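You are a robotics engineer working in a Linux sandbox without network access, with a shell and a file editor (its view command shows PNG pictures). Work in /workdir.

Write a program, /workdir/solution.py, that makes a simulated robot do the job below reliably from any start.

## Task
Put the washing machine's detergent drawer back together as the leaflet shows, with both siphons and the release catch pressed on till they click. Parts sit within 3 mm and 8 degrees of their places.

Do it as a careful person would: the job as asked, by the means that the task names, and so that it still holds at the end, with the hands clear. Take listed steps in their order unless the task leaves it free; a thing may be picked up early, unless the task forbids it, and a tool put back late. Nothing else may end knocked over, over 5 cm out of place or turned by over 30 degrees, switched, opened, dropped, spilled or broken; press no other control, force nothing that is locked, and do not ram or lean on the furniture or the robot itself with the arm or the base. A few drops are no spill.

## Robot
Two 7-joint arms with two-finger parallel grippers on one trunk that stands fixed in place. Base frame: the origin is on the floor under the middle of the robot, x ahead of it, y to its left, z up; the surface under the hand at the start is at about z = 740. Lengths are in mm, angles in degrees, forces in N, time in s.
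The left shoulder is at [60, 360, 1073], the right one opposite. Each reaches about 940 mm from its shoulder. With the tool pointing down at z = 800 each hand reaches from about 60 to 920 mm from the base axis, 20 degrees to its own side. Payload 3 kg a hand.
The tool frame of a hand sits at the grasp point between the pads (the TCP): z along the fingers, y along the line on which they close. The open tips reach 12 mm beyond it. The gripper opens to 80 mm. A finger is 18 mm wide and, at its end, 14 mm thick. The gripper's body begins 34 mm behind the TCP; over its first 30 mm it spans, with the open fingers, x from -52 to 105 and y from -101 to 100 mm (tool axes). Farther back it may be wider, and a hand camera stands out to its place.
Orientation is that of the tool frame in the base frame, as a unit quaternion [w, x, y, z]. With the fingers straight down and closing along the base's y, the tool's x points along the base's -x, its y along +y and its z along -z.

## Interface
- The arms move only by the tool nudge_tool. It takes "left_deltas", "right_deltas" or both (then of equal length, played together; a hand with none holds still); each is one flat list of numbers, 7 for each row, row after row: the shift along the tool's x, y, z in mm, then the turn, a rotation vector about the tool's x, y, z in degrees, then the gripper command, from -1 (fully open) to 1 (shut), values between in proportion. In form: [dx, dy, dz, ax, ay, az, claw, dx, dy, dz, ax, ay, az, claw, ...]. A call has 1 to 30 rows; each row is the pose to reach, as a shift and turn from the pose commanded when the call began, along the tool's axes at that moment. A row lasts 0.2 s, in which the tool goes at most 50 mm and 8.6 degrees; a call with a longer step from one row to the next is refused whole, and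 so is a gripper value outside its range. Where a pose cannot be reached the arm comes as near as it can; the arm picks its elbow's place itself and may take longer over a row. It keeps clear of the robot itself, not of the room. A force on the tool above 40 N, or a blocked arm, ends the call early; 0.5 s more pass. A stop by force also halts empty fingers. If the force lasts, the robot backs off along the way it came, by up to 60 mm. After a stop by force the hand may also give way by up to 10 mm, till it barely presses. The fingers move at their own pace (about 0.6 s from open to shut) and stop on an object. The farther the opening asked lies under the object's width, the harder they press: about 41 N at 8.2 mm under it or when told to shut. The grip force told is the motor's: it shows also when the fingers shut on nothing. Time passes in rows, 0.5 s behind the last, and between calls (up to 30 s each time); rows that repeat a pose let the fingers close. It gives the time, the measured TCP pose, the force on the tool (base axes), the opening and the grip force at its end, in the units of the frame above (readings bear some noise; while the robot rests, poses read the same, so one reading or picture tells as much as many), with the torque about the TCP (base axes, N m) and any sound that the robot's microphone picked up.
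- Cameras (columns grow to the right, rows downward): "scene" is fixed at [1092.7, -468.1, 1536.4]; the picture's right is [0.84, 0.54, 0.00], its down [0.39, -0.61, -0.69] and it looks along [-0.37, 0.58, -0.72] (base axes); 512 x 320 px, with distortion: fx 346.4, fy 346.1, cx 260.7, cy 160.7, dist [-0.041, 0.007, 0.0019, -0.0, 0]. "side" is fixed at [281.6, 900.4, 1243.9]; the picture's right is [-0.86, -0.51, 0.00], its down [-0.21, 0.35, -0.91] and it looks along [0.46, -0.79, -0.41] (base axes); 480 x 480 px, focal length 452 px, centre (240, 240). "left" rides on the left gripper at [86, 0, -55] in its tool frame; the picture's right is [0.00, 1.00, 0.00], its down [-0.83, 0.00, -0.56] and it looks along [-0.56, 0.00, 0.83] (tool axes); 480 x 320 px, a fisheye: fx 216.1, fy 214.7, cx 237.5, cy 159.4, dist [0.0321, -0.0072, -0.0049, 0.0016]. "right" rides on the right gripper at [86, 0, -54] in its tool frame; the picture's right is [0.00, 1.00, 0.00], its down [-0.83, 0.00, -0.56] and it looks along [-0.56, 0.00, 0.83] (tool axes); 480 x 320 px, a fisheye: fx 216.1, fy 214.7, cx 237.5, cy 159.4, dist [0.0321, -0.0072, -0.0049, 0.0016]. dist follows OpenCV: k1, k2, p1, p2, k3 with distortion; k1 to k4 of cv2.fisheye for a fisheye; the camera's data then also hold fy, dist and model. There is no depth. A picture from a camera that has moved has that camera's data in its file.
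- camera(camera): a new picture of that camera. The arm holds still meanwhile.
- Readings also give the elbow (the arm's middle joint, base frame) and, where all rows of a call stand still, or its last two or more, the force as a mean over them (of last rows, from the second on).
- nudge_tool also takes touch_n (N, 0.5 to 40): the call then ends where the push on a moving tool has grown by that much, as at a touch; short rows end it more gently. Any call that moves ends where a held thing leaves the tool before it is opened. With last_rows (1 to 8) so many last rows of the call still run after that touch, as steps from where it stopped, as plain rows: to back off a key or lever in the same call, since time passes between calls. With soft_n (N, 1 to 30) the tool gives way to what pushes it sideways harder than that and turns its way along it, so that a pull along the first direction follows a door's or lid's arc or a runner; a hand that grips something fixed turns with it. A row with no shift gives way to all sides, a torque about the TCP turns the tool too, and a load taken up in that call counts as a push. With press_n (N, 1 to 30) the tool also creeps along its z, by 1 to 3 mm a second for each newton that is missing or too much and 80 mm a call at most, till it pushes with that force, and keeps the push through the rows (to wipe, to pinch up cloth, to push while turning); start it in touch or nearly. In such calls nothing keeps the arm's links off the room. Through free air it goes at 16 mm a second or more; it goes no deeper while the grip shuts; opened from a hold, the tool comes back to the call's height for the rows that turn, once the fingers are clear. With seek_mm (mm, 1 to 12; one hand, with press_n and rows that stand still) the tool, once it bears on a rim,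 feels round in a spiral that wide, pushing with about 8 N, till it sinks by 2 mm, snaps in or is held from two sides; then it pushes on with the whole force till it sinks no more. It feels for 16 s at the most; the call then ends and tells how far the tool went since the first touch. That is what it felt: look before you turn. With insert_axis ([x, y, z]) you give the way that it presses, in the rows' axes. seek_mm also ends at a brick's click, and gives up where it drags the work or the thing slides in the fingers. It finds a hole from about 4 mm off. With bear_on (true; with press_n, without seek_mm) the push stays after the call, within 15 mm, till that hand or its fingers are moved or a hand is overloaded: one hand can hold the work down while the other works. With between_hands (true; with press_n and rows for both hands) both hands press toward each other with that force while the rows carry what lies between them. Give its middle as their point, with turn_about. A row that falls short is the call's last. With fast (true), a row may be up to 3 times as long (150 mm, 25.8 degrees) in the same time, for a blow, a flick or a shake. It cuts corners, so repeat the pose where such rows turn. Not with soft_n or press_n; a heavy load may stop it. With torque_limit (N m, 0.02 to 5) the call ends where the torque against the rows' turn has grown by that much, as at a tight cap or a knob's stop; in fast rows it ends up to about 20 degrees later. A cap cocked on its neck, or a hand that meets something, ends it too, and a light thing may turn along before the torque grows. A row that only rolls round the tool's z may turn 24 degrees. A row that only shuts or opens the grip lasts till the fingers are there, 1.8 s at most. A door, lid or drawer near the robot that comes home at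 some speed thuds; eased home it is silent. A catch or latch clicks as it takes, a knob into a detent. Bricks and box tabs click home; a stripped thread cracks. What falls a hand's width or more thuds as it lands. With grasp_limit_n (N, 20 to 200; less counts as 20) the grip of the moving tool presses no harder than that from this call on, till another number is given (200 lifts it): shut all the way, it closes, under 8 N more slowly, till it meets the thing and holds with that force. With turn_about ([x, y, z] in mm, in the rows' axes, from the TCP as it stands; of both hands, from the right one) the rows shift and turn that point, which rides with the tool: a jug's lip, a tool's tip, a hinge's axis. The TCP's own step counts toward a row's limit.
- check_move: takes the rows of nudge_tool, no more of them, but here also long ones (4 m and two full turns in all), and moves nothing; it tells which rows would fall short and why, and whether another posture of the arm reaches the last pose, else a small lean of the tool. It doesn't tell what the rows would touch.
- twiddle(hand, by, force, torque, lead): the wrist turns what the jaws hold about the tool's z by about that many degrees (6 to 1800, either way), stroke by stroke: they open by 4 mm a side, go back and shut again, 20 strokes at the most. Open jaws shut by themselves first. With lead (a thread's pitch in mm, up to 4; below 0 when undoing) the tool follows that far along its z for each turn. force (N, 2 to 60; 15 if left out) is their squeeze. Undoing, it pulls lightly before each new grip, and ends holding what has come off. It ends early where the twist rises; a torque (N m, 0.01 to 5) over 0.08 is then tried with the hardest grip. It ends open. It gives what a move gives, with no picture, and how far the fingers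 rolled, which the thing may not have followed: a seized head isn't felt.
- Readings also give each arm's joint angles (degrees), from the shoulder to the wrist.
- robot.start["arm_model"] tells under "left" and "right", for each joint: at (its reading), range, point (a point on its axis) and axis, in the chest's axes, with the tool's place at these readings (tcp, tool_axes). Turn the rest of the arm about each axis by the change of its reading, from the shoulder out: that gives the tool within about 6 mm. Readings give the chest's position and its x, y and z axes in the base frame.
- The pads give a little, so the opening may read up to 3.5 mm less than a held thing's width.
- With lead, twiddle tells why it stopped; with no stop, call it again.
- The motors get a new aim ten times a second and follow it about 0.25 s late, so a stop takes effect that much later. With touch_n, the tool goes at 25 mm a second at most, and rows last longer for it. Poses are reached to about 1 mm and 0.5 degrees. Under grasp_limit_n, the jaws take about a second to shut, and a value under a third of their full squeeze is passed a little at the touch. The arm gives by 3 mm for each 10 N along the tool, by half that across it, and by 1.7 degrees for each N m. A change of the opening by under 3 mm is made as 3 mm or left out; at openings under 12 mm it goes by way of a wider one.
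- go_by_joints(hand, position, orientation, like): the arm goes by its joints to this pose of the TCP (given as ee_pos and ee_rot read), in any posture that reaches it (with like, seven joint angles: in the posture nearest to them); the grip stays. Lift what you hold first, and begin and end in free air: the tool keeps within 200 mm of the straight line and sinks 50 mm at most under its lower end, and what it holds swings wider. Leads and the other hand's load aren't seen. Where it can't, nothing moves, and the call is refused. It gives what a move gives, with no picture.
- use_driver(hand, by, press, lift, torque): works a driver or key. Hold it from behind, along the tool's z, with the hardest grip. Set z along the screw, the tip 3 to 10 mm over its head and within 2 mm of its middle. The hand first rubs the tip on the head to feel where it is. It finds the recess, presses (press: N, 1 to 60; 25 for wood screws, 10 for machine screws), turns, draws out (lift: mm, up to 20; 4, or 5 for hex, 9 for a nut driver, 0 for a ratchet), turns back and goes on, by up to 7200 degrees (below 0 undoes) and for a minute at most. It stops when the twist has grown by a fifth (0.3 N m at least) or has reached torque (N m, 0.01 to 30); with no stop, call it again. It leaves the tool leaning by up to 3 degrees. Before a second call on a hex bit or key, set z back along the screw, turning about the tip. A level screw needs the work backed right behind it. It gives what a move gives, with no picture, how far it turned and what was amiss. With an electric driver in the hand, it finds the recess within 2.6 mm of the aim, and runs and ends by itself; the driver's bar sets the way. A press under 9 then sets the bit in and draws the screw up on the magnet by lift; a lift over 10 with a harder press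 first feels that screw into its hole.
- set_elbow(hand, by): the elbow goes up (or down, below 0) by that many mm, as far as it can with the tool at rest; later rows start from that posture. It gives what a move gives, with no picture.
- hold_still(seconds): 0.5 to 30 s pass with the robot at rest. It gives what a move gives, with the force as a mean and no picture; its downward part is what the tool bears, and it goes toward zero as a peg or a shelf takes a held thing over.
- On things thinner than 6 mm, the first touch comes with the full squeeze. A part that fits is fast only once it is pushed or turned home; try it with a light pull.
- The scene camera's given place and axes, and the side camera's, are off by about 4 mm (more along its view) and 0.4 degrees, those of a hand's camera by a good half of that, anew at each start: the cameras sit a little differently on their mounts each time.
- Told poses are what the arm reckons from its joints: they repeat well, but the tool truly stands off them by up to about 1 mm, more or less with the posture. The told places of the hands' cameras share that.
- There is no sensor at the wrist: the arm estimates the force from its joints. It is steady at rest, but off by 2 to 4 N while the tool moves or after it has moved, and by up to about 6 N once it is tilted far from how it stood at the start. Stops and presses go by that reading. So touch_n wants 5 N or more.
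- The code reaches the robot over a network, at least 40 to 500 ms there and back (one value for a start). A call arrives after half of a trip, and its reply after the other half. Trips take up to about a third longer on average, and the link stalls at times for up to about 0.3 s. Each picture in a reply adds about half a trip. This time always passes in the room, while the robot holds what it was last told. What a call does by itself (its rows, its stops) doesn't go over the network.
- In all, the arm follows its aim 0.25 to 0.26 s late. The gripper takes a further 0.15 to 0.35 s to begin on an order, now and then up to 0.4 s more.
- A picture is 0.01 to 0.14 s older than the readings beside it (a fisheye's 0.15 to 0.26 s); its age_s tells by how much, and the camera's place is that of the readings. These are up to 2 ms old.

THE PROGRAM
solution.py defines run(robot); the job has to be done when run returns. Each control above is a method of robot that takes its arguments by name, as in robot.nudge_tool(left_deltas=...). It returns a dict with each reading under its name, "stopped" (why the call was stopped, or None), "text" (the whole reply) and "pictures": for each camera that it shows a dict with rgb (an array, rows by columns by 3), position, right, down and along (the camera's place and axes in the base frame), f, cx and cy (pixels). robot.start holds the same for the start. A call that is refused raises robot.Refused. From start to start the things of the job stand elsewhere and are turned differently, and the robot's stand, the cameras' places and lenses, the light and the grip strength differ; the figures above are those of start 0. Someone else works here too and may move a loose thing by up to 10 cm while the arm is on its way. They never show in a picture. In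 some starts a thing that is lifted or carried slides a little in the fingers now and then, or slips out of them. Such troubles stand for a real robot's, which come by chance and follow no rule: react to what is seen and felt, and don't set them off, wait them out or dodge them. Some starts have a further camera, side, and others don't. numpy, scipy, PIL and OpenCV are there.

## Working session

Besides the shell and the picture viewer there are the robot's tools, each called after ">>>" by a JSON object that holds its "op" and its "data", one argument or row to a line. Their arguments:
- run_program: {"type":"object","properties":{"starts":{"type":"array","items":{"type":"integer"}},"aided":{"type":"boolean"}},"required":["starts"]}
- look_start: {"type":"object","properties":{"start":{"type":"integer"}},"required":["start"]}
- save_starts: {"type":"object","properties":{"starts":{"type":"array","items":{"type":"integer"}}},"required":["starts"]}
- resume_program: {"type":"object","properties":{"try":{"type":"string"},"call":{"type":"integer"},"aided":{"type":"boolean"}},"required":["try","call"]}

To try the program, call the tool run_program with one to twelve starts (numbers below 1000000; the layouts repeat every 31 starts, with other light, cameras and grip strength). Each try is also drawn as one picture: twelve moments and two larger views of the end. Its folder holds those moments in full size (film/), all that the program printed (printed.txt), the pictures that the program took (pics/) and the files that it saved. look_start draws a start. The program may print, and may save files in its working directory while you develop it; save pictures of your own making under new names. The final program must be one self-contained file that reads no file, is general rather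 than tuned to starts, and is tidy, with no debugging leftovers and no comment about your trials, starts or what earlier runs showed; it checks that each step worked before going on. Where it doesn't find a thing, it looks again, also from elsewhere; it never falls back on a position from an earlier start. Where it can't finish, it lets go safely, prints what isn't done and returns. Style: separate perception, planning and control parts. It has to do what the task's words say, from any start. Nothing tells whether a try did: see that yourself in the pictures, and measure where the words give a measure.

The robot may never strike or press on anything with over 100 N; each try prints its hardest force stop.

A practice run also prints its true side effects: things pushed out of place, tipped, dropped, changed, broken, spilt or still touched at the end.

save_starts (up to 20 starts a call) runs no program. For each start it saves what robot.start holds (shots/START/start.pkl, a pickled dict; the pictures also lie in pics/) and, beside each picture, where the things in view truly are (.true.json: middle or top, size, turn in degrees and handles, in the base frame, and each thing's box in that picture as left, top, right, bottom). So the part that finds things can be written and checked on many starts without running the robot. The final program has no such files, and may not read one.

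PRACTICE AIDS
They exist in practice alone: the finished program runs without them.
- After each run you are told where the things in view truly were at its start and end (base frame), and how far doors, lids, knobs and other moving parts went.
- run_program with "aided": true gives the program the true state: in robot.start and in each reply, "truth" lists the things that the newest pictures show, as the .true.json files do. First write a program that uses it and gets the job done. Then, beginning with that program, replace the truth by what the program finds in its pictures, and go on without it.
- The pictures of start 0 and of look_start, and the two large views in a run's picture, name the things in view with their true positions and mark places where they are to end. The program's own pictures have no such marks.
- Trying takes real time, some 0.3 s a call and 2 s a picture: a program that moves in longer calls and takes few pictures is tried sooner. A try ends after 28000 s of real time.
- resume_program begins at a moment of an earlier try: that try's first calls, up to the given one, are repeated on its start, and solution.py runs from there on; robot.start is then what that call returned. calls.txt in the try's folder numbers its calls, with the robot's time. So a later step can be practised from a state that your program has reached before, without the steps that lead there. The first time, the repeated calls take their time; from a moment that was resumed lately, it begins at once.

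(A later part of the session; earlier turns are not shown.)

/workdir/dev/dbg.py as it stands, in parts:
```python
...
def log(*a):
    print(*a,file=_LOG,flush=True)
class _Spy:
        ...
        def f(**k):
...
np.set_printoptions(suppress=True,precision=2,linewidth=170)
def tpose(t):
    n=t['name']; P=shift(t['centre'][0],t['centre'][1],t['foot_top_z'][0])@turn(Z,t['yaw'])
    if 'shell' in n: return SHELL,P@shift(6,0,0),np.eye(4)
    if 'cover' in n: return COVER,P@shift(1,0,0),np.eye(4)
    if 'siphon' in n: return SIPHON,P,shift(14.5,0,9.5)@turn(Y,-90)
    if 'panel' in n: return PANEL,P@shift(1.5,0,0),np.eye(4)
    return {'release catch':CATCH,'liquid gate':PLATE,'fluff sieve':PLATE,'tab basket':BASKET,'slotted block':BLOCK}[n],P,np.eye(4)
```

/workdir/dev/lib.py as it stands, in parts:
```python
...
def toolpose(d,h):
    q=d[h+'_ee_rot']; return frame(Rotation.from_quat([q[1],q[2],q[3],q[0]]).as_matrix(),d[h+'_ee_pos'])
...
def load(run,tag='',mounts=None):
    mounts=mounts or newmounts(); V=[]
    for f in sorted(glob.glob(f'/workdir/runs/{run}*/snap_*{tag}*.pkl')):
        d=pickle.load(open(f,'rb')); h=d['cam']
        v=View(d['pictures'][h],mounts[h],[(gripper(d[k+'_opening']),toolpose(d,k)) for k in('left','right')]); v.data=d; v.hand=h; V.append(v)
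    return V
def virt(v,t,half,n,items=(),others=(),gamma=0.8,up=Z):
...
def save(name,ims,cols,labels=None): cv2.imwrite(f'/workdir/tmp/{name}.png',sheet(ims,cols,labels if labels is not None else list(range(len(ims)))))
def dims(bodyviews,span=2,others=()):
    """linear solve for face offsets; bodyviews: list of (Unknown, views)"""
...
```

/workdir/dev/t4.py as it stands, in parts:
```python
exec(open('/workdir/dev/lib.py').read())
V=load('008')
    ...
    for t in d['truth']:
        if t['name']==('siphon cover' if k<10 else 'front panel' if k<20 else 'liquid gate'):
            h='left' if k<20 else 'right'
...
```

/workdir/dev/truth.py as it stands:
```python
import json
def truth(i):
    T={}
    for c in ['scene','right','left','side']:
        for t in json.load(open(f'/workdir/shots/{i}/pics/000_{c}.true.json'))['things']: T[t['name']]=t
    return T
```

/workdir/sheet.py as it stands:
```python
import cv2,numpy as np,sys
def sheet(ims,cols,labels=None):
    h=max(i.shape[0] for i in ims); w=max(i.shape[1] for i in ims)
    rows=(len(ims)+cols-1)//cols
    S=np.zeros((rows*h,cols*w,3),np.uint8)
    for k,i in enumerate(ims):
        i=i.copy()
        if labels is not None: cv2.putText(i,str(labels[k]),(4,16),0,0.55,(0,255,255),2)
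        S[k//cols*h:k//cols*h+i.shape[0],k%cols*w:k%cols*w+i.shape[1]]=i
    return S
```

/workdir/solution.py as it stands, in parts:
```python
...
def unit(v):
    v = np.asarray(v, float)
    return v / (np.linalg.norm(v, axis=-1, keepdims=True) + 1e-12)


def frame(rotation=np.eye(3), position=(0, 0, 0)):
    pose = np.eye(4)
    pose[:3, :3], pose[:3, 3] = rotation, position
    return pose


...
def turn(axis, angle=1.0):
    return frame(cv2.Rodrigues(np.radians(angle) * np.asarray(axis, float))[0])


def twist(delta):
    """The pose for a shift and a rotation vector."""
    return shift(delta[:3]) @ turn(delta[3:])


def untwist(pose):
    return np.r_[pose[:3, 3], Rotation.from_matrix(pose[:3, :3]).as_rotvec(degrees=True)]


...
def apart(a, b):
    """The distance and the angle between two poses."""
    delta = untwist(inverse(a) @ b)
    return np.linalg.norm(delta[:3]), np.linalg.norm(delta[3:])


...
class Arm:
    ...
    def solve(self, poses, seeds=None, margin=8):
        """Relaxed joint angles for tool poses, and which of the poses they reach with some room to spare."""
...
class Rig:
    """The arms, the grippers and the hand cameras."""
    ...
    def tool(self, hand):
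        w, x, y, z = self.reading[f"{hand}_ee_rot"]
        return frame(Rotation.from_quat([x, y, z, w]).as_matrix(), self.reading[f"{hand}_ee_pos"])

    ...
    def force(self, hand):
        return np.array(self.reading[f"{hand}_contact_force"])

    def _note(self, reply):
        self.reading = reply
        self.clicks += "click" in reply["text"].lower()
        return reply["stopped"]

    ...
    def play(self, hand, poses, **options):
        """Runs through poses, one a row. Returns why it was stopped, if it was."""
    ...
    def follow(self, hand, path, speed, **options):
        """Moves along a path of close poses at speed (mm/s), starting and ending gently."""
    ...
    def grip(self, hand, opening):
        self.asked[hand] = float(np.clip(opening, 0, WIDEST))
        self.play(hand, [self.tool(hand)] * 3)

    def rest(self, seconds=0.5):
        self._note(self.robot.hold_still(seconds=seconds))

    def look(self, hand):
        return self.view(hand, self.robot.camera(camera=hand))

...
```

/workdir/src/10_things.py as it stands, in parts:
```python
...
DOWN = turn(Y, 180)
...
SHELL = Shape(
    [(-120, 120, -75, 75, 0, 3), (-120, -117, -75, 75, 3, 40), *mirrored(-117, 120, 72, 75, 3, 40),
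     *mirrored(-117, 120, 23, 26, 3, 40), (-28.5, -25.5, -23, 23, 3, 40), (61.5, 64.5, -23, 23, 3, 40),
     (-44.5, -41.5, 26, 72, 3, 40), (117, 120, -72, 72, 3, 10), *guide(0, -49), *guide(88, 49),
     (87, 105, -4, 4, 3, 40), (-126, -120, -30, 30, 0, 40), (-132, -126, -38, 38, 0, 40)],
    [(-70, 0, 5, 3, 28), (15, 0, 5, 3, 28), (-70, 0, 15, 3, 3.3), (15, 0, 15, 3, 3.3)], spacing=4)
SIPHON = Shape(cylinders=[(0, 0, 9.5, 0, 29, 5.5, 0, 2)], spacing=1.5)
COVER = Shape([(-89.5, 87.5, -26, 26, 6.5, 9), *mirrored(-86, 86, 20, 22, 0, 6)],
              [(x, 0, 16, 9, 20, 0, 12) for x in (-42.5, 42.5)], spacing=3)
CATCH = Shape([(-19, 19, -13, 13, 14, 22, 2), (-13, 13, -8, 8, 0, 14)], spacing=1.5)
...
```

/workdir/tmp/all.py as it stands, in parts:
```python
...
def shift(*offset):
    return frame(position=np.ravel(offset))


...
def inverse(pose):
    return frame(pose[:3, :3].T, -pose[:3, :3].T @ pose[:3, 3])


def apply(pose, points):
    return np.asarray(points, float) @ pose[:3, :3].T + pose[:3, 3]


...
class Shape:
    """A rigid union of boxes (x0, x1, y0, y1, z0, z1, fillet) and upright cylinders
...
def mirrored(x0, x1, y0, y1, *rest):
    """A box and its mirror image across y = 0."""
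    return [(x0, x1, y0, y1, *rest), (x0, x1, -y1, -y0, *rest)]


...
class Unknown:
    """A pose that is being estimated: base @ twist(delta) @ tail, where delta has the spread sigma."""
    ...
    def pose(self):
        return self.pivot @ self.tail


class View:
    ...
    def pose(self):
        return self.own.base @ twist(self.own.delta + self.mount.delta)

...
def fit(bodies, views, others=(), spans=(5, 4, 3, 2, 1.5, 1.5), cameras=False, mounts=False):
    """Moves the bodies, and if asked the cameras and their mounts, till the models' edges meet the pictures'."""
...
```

View /workdir/tmp/a.png

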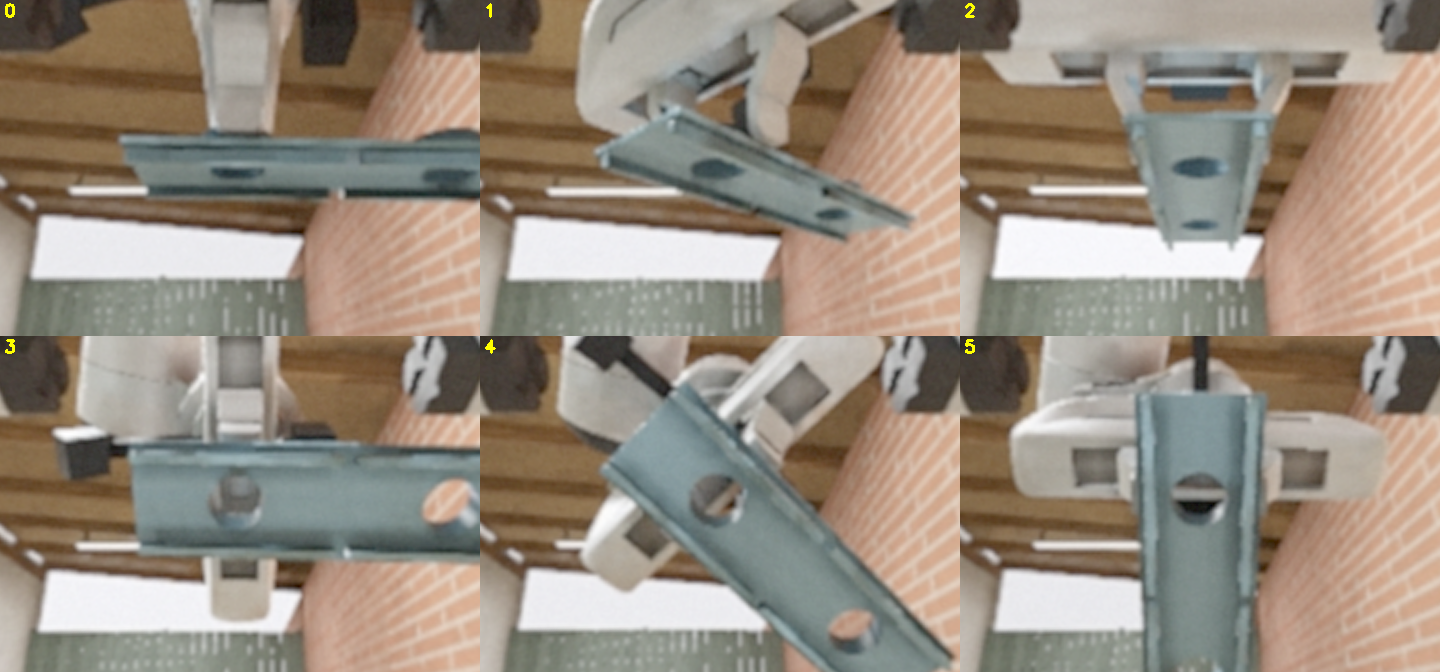

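View /workdir/tmp/b.png

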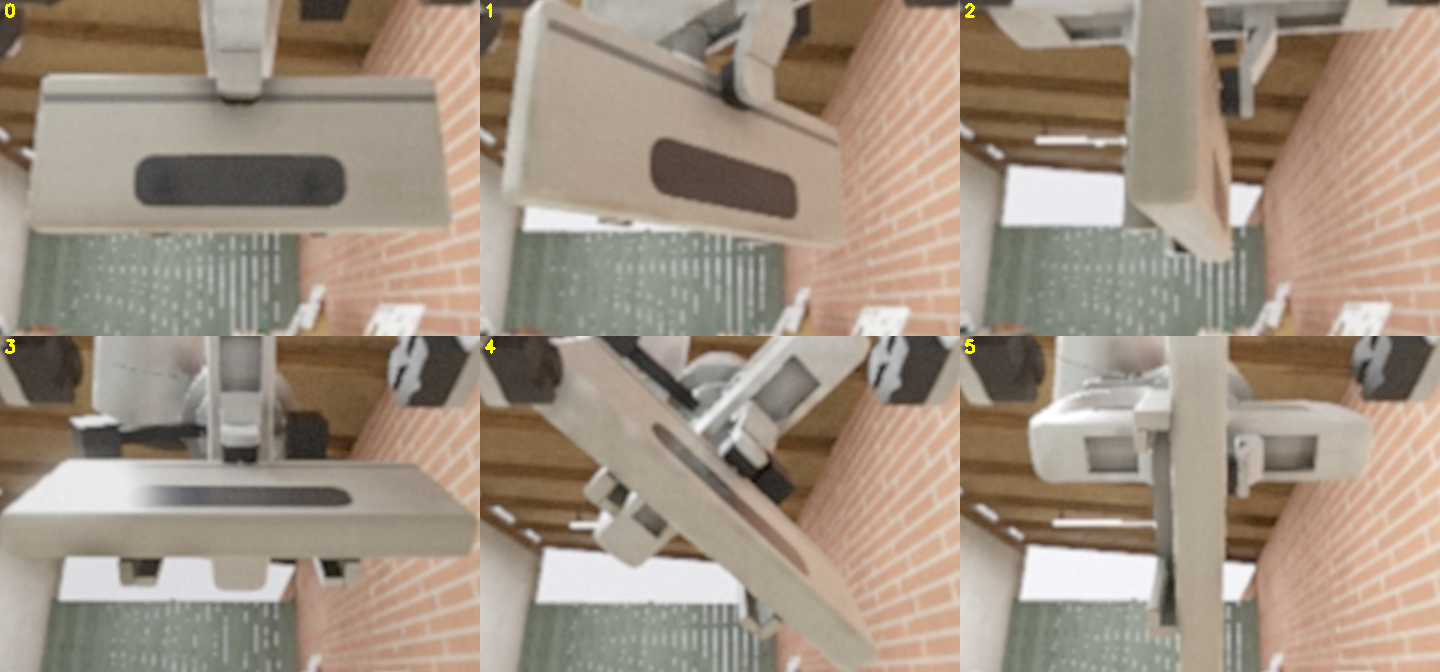

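View /workdir/tmp/c.png

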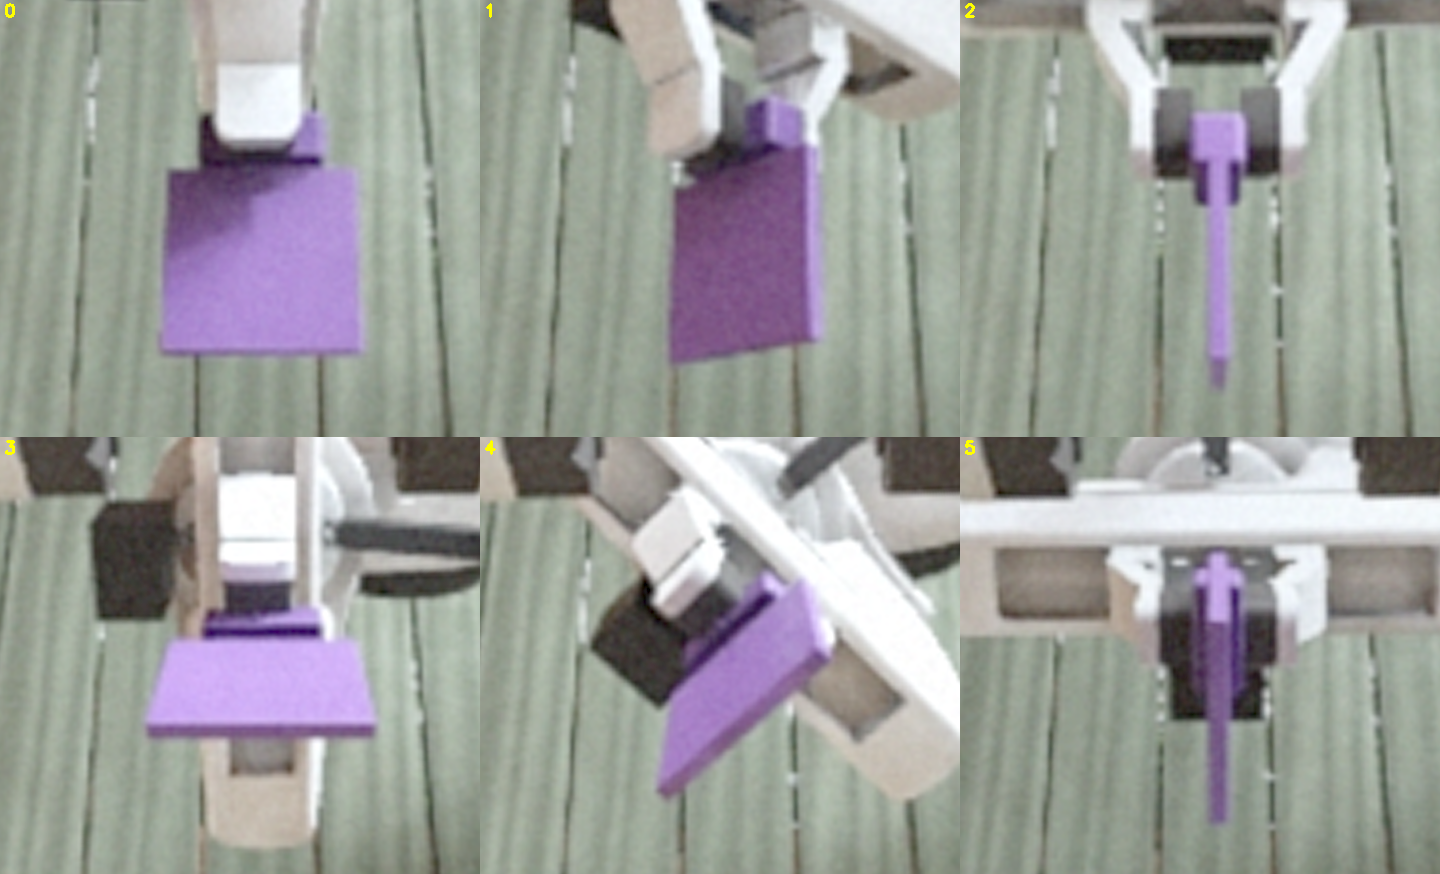

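```bash
cd /workdir && cat > dev/t5.py <<'E'
exec(open('/workdir/dev/lib.py').read())
src=open('/workdir/dev/dbg.py').read(); exec(src[src.index('def tpose'):])
V=load('008')
def inhand(idx,name,hand,ref,shape=None,dz=0):
    d=V[ref].data; t=[t for t in d['truth'] if t['name']==name][0]
    sh,P,tail=tpose(t); G=inverse(toolpose(d,hand))@P
    out=[]
    for k in idx:
        v=V[k]; b=Unknown(toolpose(v.data,hand)@shift(0,0,dz)@G,(4,4,4,2,2,2),shape=shape or sh)
        fit([b],[v],spans=(8,6,5,4,3,2,1.5,1.5)); print(k,b.support/b.count,b.delta); out.append((b,[v]))
    return out
COVER2 = Shape([(-89.5, 87.5, -26, 26, 6.5, 9), *mirrored(-86, -3, 20, 22, 0, 6.5), *mirrored(3, 86, 20, 22, 0, 6.5)],
              [(x, 0, 16, 9, 20, 0, 12) for x in (-42.5, 42.5)], spacing=1.5)
o=inhand(range(4,10),'siphon cover','left',2,COVER2)
dims(o)
save('a',[virt(v[0],b.pose[:3,3],(100,50),760,[(b.shape,b.pose)],gamma=0.6) for b,v in o],2)
o=inhand(range(14,16),'front panel','left',12)+inhand(range(16,20),'front panel','left',12,dz=6)
dims(o)
save('b',[virt(v[0],apply(b.pose,(0,0,20)),(100,60),760,[(b.shape,b.pose)],gamma=0.6) for b,v in o],2)
E
python dev/t5.py
```

```text
4 0.5516764661588203 [ 0.92 -1.18  2.17 -2.32 -0.52 -0.43]
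5 0.5647671990326689 [-4.89 -3.87  4.06 -1.22 -1.08 -1.36]
6 0.39990024773057004 [ 4.57 -0.5  -0.47  0.08  0.43  0.29]
7 0.4142173315103298 [ 1.18 -0.25  2.13  0.29 -1.66  0.63]
8 0.4520046914338222 [ 1.22  0.17  3.73  5.13 -2.35  0.54]
9 0.46873773206039493 [ 0.36 -0.48  0.82 -0.46 -1.09  0.24]
box 0   -89.4     87.5    -25.8     25.8      6.4      9.2    d [ 0.1 -0.   0.2 -0.2 -0.1  0.2]
box 1   -86.4~    -2.7~    20.0     22.2      0.1      6.5?   d [-0.4  0.3  0.   0.2  0.1  0. ]
box 2   -86.4~    -2.7~   -22.2    -19.9      0.0      6.5?   d [-0.4  0.3 -0.2  0.1  0.   0. ]
box 3     2.7~    86.1~    19.8     22.2      0.1      6.5?   d [-0.3  0.1 -0.2  0.2  0.1  0. ]
box 4     2.8~    85.7~   -22.1    -19.7      0.0      6.5?   d [-0.2 -0.3 -0.1  0.3  0.   0. ]
cyl 0   -42.3?    -2.3?    17.6?     9.0?    19.5~     0.0?    11.3?
cyl 1    42.5?    -0.5?    16.4?     9.0?    19.8?     0.0?    12.0?
14 0.5437270728398301 [ 3.07 -0.08  2.07 -0.09 -1.74  2.05]
15 0.41942671813097737 [ 0.84 -0.65  1.28  0.15 -0.38 -0.03]
16 0.4814810805644285 [ 1.3  -3.36  2.67  0.03 -1.81 -0.12]
17 0.4792518444331296 [ 0.72  0.23  3.28 -0.51 -1.49  0.49]
18 0.43856613570565944 [ 0.61  0.16  1.09 -0.58 -1.67  0.53]
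19 0.4956899520653583 [-0.4   0.64 -1.47  0.34 -0.47  0.31]
box 0   -16.0      0.0    -84.9     84.9     -0.0     66.1    d [-0.   0.   0.1 -0.1 -0.   0.1]
box 1     0.0?    13.0~   -45.0?    45.3~    39.7?    44.2?   d [ 0.  -0.   0.   0.3 -0.3  0.2]
box 2     0.0?    12.7~    39.0~    45.0      0.0     40.0?   d [ 0.  -0.3  0.   0.   0.   0. ]
box 3     0.0?    13.3~   -44.6~   -38.6~    -0.0~    40.0?   d [ 0.   0.3  0.4  0.4 -0.   0. ]
box 4     7.6~    12.6~    31.8     39.0?    -0.0~    40.0?   d [-0.4 -0.4 -0.2  0.  -0.   0. ]
box 5     8.1~    12.8    -39.0?   -31.8~     0.4~    40.0?   d [ 0.1 -0.2  0.   0.2  0.4  0. ]
```

View /workdir/tmp/a.png

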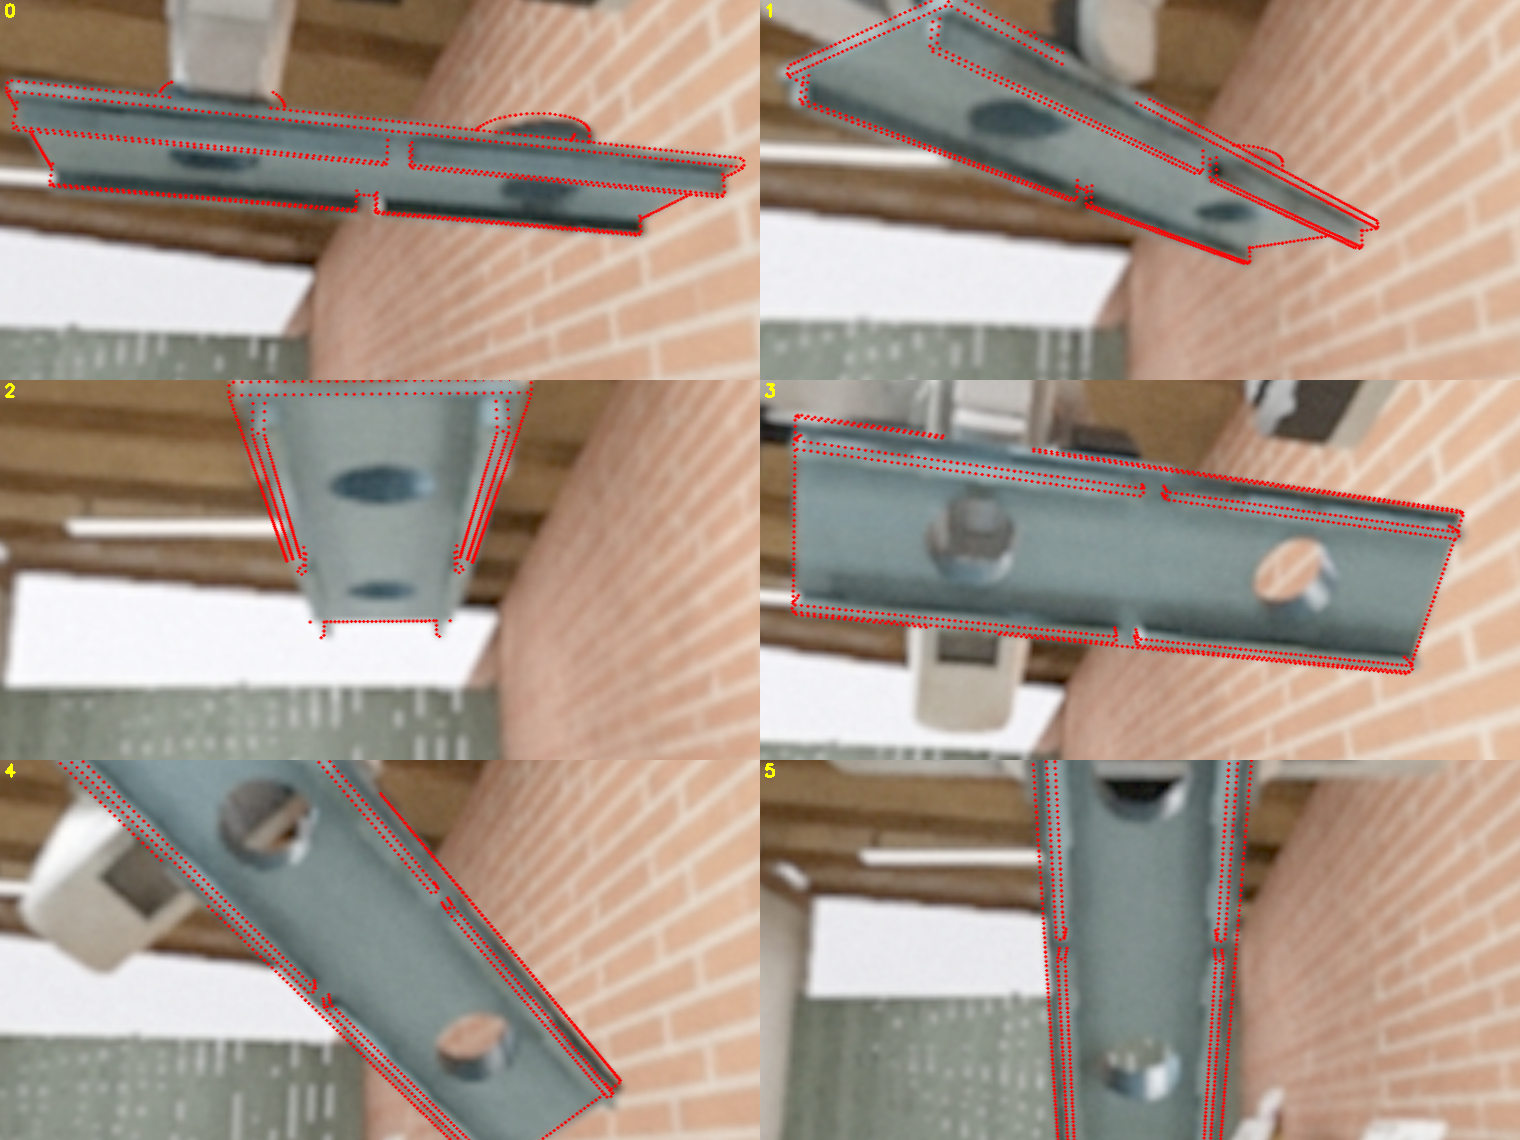

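View /workdir/tmp/b.png

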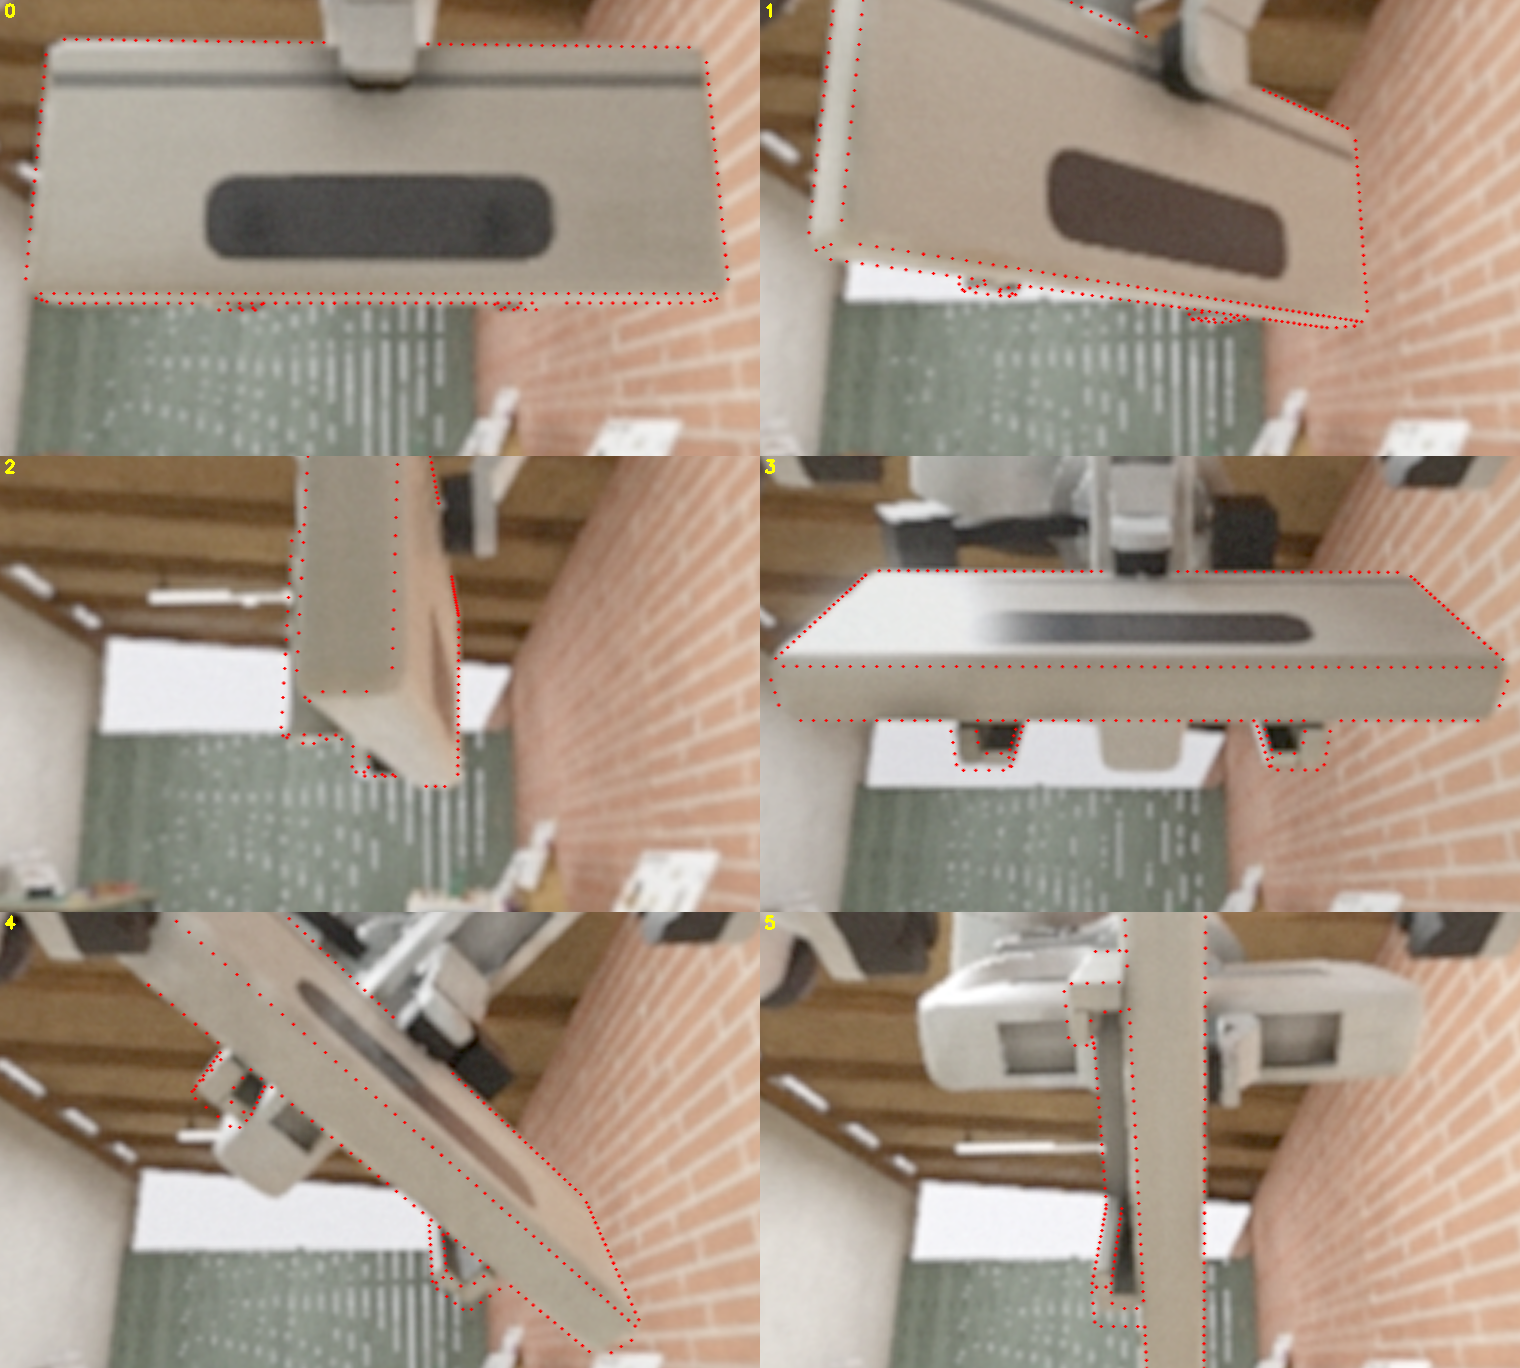

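```bash
cd /workdir && python - <<'E'
import re
s=open('src/10_things.py').read()
s=s.replace("""COVER = Shape([(-89.5, 87.5, -26, 26, 6.5, 9), *mirrored(-86, 86, 20, 22, 0, 6)],""","""COVER = Shape([(-89.5, 87.5, -26, 26, 6.5, 9), *mirrored(-86, -2.7, 20, 22, 0, 6.5), *mirrored(2.7, 86, 20, 22, 0, 6.5)],""")
open('src/10_things.py','w').write(s)
E
python - <<'E'
import sys; sys.path.insert(0,'/workdir/dev')
from truth import truth
import numpy as np
for i in range(31):
    T=truth(i); f=lambda n:(T[n]['centre'][:2] if n in T else None)
    print(i,'shell',f('detergent drawer shell'),T['detergent drawer shell']['yaw'],'catch',f('release catch'),'blue',f('blue siphon'),'green',f('green siphon'),'gate',f('liquid gate'),'panel',f('front panel'),'cover',f('siphon cover'),'basket',f('tab basket'))
E
cat > dev/e3.py <<'E'
CAM=frame(np.array([[0,1,0],[-0.8267,0,-0.5625],[-0.5625,0,0.8267]]).T,(86,0,-54.5))
def line(a,b,n=40):
    d=untwist(inverse(a)@b); return [a@twist(d*k/n) for k in range(1,n+1)]
def run(robot):
    robot=_Spy(robot); rig=Rig(robot); T=robot.truth
    def go(h,P,speed=200,**k): return rig.follow(h,line(rig.tool(h),P),speed,**k)
    def up(h,z): P=rig.tool(h).copy(); P[2,3]=z; go(h,P)
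    def jump(h,P):
        q,ok=rig.arms[h].solve(P[None]); x,y,z,w=Rotation.from_matrix(P[:3,:3]).as_quat()
        log('want',q[0],ok)
        rig._note(robot.go_by_joints(hand=h,position=[float(v) for v in P[:3,3]],orientation=[float(v) for v in (w,x,y,z)],like=[float(v) for v in q[0]]))
    def over(h,P,z=900):
        up(h,max(z,rig.tool(h)[2,3])); Q=P.copy(); Q[2,3]=max(z,P[2,3]); 
        jump(h,Q); go(h,P)
    def best(h,G):
        c=np.array([G,G@turn(Z,180)]); q,ok=rig.arms[h].solve(c); return c[np.argmin(np.abs(q[:,6]+45)+1000*~ok)]
    def aim(c,t):
        a=unit(np.subtract(t,c)); r=unit(np.cross(Z,a)); return frame(Rotation.from_matrix(np.column_stack([r,np.cross(a,r),a])@CAM[:3,:3].T).as_matrix())
    def watch(h,c,t):
        R=aim(c,t); go(h,shift(np.array(c)-R[:3,:3]@CAM[:3,3])@R); return rig.look(h)
    def park(h): s=1 if h=='left' else -1; up(h,max(1000,rig.tool(h)[2,3])); jump(h,shift(450,s*480,1050)@DOWN)
    def settle(h,P,n=4):
        for k in range(n):
            rig.play(h,[P]); log('   err',(rig.tool(h)-P)[:3,3],untwist(inverse(P)@rig.tool(h))[3:])
    park('right'); V=[]
    for h,s in (('left',1),('right',-1)):
        for x,y in ((560,420),(740,380),(740,130),(560,130)):
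            go(h,shift(x,s*y,1000)@DOWN); V.append(rig.look(h))
        park(h)
    P=tpose(T['release catch'])[1]; S=tpose(T['detergent drawer shell'])[1]
    h='left' if P[1,3]>0 else 'right'; o='left' if h=='right' else 'right'; s=1 if h=='left' else -1
    # calibrate
    shell=Unknown(S,(3,3,.2,.1,.1,2),shape=SHELL); C=[]
    for hh,ss in((o,-s),(h,s)):
        for yaw in (0,-100,170) :
            R=turn(Z,-yaw)@DOWN; R=R if yaw!=170 else turn(Z,100)@DOWN
            c=S[:3,3]+R[:3,0]*10+(0,0,140); c[0]=min(c[0],700)
            jump(hh,shift(c)@R); C.append(rig.look(hh))
        park(hh)
    fit([shell],C,cameras=True,mounts=True,spans=(8,6,5,4,3,2,1.5,1.5)); log('shell',shell.delta,shell.support/shell.count,[m.delta for m in rig.mounts.values()],[v.own.delta for v in C])
    for k in range(4):
        P=tpose(T['release catch'])[1]; G=best(h,P@shift(0,0,23)@DOWN); rig.grip(h,46); over(h,shift(0,0,50)@G); v=rig.look(h); rig.rest(2); v=rig.look(h)
        if apart(P,tpose(T['release catch'])[1])[0]<3: break
    b=Unknown(P,(3,3,.2,.1,.1,3),shape=CATCH); fit([b],[v]); log('catch',b.delta,b.support/b.count)
    G=b.pose@inverse(P)@G; go(h,shift(0,0,20)@G,60)
    # fine positioning trial
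    settle(h,shift(0,0,20)@G); settle(h,shift(.5,.5,20)@G); settle(h,shift(0,-.5,20)@G);settle(h,shift(-.5,0,19)@G@turn(Z,.5))
    go(h,G,40); rig.grip(h,0); rig.look(h); grasp=inverse(rig.tool(h))@b.pose
    up(h,950); go(h,shift(560,s*60,1080)@DOWN)
    for yaw,tilt in ((0,45),(45,60)):
        go(h,shift(560,s*60,1100)@turn(X,-s*tilt)@turn(Z,yaw)@DOWN); watch(o,(560,-s*110,1010),(560,s*50,1080))
    go(o,shift(450,-s*480,1050)@DOWN); go(h,shift(560,s*60,1000)@DOWN)
    seat=shell.pose@shift(96,0,40); c=[seat,seat@turn(Z,180)]; q,ok=rig.arms[h].solve(np.array([p@inverse(grasp) for p in c])); seat=c[np.argmin(np.abs(q[:,6]+45)+1000*~ok)]
    over(h,shift(0,0,8)@seat@inverse(grasp))
    t=seat[:3,3]; up(o,1000); watch(o,t+(-40,-s*290,200),t); watch(o,t+(-30,-s*250,110),t)
    flip=inverse(shell.pose@shift(96,0,40))@seat
    for z in (4,2):
        vs=[rig.look(h),rig.look(o)]
        part=Unknown(rig.tool(h),(3,.5,3,.5,2,.5),grasp,CATCH); shell=Unknown(shell.pose,(2,2,.5,.2,.2,1),shape=SHELL)
        fit([part,shell],vs,cameras=True); log('fit',part.delta,part.spread,part.support/part.count,shell.delta,shell.spread,shell.support/shell.count,[v.own.delta for v in vs])
        grasp=inverse(rig.tool(h))@part.pose; seat=shell.pose@shift(96,0,40)@flip
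        settle(h,shift(0,0,z)@seat@inverse(grasp),3)
    top=seat@inverse(grasp); rig.look(h); rig.look(o)
    for z in range(0,-22,-2):
        st=go(h,shift(0,0,z)@top,8); log('depth',z,(rig.tool(h)-top)[:3,3],rig.force(h),rig.clicks)
        if st or rig.force(h)[2]>30: break
    rig.look(h); rig.look(o); rig.grip(h,46); rig.look(o); up(h,860); rig.look(h); rig.look(o)
E
cat src/[0-9]*.py dev/dbg.py dev/e3.py > solution.py
```

```text
0 shell [635.0, 102.0] 53.0 catch [658.0, -181.0] blue [873.0, 58.0] green [670.0, -240.0] gate [793.0, -187.0] panel [660.0, 330.0] cover [852.0, 434.0] basket [735.0, -95.0]
1 shell [540.0, -203.0] -79.0 catch [725.0, -166.0] blue [643.0, 171.0] green [764.0, 107.0] gate [817.0, -219.0] panel [512.0, 266.0] cover [793.0, 231.0] basket [583.0, -527.0]
2 shell [740.0, 71.0] 170.0 catch [540.0, -15.0] blue [873.0, 255.0] green [609.0, -195.0] gate [803.0, -88.0] panel [529.0, 434.0] cover [756.0, 360.0] basket [650.0, -374.0]
3 shell [736.0, 7.0] 45.0 catch [839.0, -182.0] blue [673.0, 260.0] green [682.0, -379.0] gate [777.0, -277.0] panel [693.0, 455.0] cover [828.0, 292.0] basket [567.0, -270.0]
4 shell [633.0, 205.0] 47.0 catch [829.0, -58.0] blue [695.0, 449.0] green [785.0, 18.0] gate [737.0, -111.0] panel [611.0, 539.0] cover [842.0, 338.0] basket [637.0, -11.0]
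5 shell [613.0, 23.0] -15.0 catch [814.0, -181.0] blue [828.0, 88.0] green [871.0, -116.0] gate [818.0, -261.0] panel [579.0, 390.0] cover [710.0, 234.0] basket [727.0, -178.0]
6 shell [733.0, 9.0] -89.0 catch [672.0, -246.0] blue [869.0, 65.0] green [563.0, -59.0] gate [851.0, -228.0] panel [553.0, 341.0] cover [801.0, 248.0] basket [726.0, -477.0]
7 shell [605.0, 23.0] 145.0 catch [867.0, -40.0] blue [793.0, 125.0] green [903.0, -418.0] gate [781.0, -328.0] panel [539.0, 310.0] cover [731.0, 408.0] basket [593.0, -284.0]
8 shell [720.0, -57.0] -180.0 catch [880.0, -285.0] blue [627.0, 127.0] green [850.0, 89.0] gate [739.0, -277.0] panel [753.0, 143.0] cover [817.0, 353.0] basket [818.0, -475.0]
9 shell [696.0, 2.0] 171.0 catch [642.0, -144.0] blue [680.0, 240.0] green [864.0, 11.0] gate [823.0, -169.0] panel [811.0, 160.0] cover [807.0, 326.0] basket [692.0, -341.0]
10 shell [676.0, -80.0] -116.0 catch [791.0, -337.0] blue [765.0, 193.0] green [729.0, -420.0] gate [714.0, -276.0] panel [532.0, 224.0] cover [800.0, 409.0] basket [697.0, -511.0]
11 shell [797.0, -75.0] 171.0 catch [775.0, -383.0] blue [585.0, 301.0] green [667.0, -397.0] gate [767.0, -230.0] panel [833.0, 295.0] cover [656.0, 179.0] basket [595.0, -163.0]
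12 shell [598.0, 146.0] -156.0 catch [830.0, 60.0] blue [597.0, 435.0] green [811.0, 176.0] gate [720.0, -103.0] panel [761.0, 541.0] cover [710.0, 365.0] basket [859.0, -167.0]
13 shell [583.0, 23.0] -149.0 catch [699.0, -178.0] blue [785.0, 136.0] green [530.0, -147.0] gate [833.0, -31.0] panel [580.0, 315.0] cover [849.0, 422.0] basket [692.0, -351.0]
14 shell [661.0, 80.0] -77.0 catch [771.0, -354.0] blue [851.0, 122.0] green [596.0, -278.0] gate [785.0, -185.0] panel [747.0, 498.0] cover [719.0, 271.0] basket [646.0, -399.0]
15 shell [774.0, -16.0] -89.0 catch [588.0, -153.0] blue [666.0, 233.0] green [710.0, 149.0] gate [782.0, -204.0] panel [676.0, 360.0] cover [833.0, 308.0] basket [817.0, -400.0]
16 shell [548.0, 98.0] 163.0 catch [853.0, -14.0] blue [647.0, 386.0] green [550.0, -179.0] gate [692.0, -112.0] panel [618.0, 517.0] cover [795.0, 278.0] basket [802.0, -119.0]
17 shell [637.0, -117.0] -20.0 catch [853.0, -170.0] blue [730.0, 351.0] green [692.0, -323.0] gate [786.0, -315.0] panel [682.0, 208.0] cover [688.0, 112.0] basket [896.0, -389.0]
18 shell [650.0, 19.0] -44.0 catch [832.0, -235.0] blue [583.0, 370.0] green [870.0, -119.0] gate [684.0, -213.0] panel [702.0, 304.0] cover [918.0, 370.0] basket [621.0, -360.0]
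19 shell [603.0, 53.0] 170.0 catch [721.0, -410.0] blue [804.0, 236.0] green [641.0, -74.0] gate [710.0, -209.0] panel [553.0, 480.0] cover [866.0, 378.0] basket [803.0, -65.0]
20 shell [703.0, -78.0] 81.0 catch [850.0, -299.0] blue [835.0, -148.0] green [619.0, -440.0] gate [770.0, -275.0] panel [738.0, 154.0] cover [651.0, 372.0] basket [533.0, -242.0]
21 shell [608.0, -42.0] -82.0 catch [641.0, -231.0] blue [764.0, 123.0] green [696.0, -357.0] gate [845.0, -174.0] panel [734.0, 429.0] cover [822.0, 274.0] basket [553.0, -285.0]
22 shell [762.0, -36.0] -74.0 catch [598.0, 63.0] blue [797.0, 183.0] green [628.0, -332.0] gate [810.0, -245.0] panel [718.0, 408.0] cover [649.0, 229.0] basket [528.0, -238.0]
23 shell [584.0, 2.0] -127.0 catch [901.0, -172.0] blue [688.0, 233.0] green [796.0, -30.0] gate [784.0, -198.0] panel [654.0, 488.0] cover [779.0, 169.0] basket [569.0, -211.0]
24 shell [743.0, 29.0] -98.0 catch [731.0, -420.0] blue [867.0, -18.0] green [613.0, 69.0] gate [731.0, -208.0] panel [831.0, 504.0] cover [838.0, 311.0] basket [892.0, -207.0]
25 shell [716.0, -49.0] 26.0 catch [902.0, -264.0] blue [784.0, 335.0] green [568.0, -346.0] gate [774.0, -334.0] panel [692.0, 215.0] cover [754.0, 406.0] basket [568.0, -250.0]
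26 shell [612.0, 48.0] 90.0 catch [851.0, -286.0] blue [637.0, 364.0] green [687.0, -152.0] gate [780.0, -185.0] panel [570.0, 463.0] cover [641.0, 254.0] basket [769.0, -108.0]
27 shell [581.0, -17.0] 169.0 catch [626.0, -286.0] blue [642.0, 242.0] green [821.0, -115.0] gate [865.0, -309.0] panel [557.0, 322.0] cover [860.0, 380.0] basket [859.0, -560.0]
28 shell [649.0, -91.0] 85.0 catch [483.0, -198.0] blue [753.0, 208.0] green [869.0, -37.0] gate [792.0, -106.0] panel [549.0, 427.0] cover [825.0, 375.0] basket [884.0, -326.0]
29 shell [665.0, 226.0] 37.0 catch [727.0, -362.0] blue [854.0, 398.0] green [681.0, -8.0] gate [823.0, -92.0] panel [657.0, 513.0] cover [857.0, 270.0] basket [602.0, -279.0]
30 shell [657.0, 15.0] 13.0 catch [709.0, -231.0] blue [535.0, 165.0] green [658.0, -297.0] gate [812.0, -159.0] panel [698.0, 364.0] cover [539.0, 378.0] basket [817.0, -420.0]
```

>>> {"op": "run_program", "data": {
  "starts": [19,27],
  "aided": true
}}

```text
start 19: the program ran to its end; ended at 149 s after 113 calls; force stops 1, the hardest at 44 N; side effects: none; picture: runs/009_start19/film.png
truly, at the start (base frame, mm): detergent drawer shell middle [603.0, 53.0, 760.0], turned 170.0 degrees; liquid gate middle [710.0, -209.0, 774.0], turned -83.0 degrees; fluff sieve middle [718.0, -279.0, 774.0], turned -83.0 degrees; tab basket middle [803.0, -65.0, 767.0], turned -157.0 degrees; siphon cover middle [866.0, 378.0, 750.0], turned -6.0 degrees; front panel middle [553.0, 480.0, 773.0], turned 77.0 degrees; blue siphon middle [804.0, 236.0, 749.0], turned -80.0 degrees; green siphon middle [641.0, -74.0, 749.0], turned 147.0 degrees; release catch middle [721.0, -410.0, 751.0], turned 154.0 degrees; slotted block middle [714.0, -244.0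, 750.0], turned -83.0 degrees
truly, at the end (base frame, mm): detergent drawer shell middle [603.0, 55.0, 760.0], turned 170.0 degrees; liquid gate middle [710.0, -209.0, 774.0], turned -83.0 degrees; fluff sieve middle [718.0, -279.0, 774.0], turned -83.0 degrees; tab basket middle [803.0, -65.0, 767.0], turned -157.0 degrees; siphon cover middle [866.0, 378.0, 750.0], turned -6.0 degrees; front panel middle [553.0, 480.0, 773.0], turned 77.0 degrees; blue siphon middle [804.0, 236.0, 749.0], turned -80.0 degrees; green siphon middle [641.0, -74.0, 749.0], turned 147.0 degrees; release catch middle [505.0, 72.0, 779.0], turned -10.0 degrees; slotted block middle [714.0, -244.0, 750.0], turned -83.0 degrees

start 27: the program ran to its end; ended at 167 s after 112 calls; force stops 0; side effects: none; picture: runs/009_start27/film.png
truly, at the start (base frame, mm): detergent drawer shell middle [581.0, -17.0, 760.0], turned 169.0 degrees; liquid gate middle [865.0, -309.0, 774.0], turned -126.0 degrees; fluff sieve middle [824.0, -365.0, 774.0], turned -126.0 degrees; tab basket middle [859.0, -560.0, 767.0], turned 159.0 degrees; siphon cover middle [860.0, 380.0, 750.0], turned 117.0 degrees; front panel middle [557.0, 322.0, 773.0], turned 106.0 degrees; blue siphon middle [642.0, 242.0, 749.0], turned -88.0 degrees; green siphon middle [821.0, -115.0, 749.0], turned 141.0 degrees; release catch middle [626.0, -286.0, 751.0], turned -39.0 degrees
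truly, at the end (base frame, mm): detergent drawer shell middle [580.0, -16.0, 760.0], turned 169.0 degrees; liquid gate middle [865.0, -309.0, 774.0], turned -126.0 degrees; fluff sieve middle [824.0, -365.0, 774.0], turned -126.0 degrees; tab basket middle [859.0, -560.0, 767.0], turned 159.0 degrees; siphon cover middle [860.0, 380.0, 750.0], turned 117.0 degrees; front panel middle [557.0, 322.0, 773.0], turned 106.0 degrees; blue siphon middle [642.0, 242.0, 749.0], turned -88.0 degrees; green siphon middle [821.0, -115.0, 749.0], turned 141.0 degrees; release catch middle [482.0, 3.0, 779.0], turned -10.0 degrees
```

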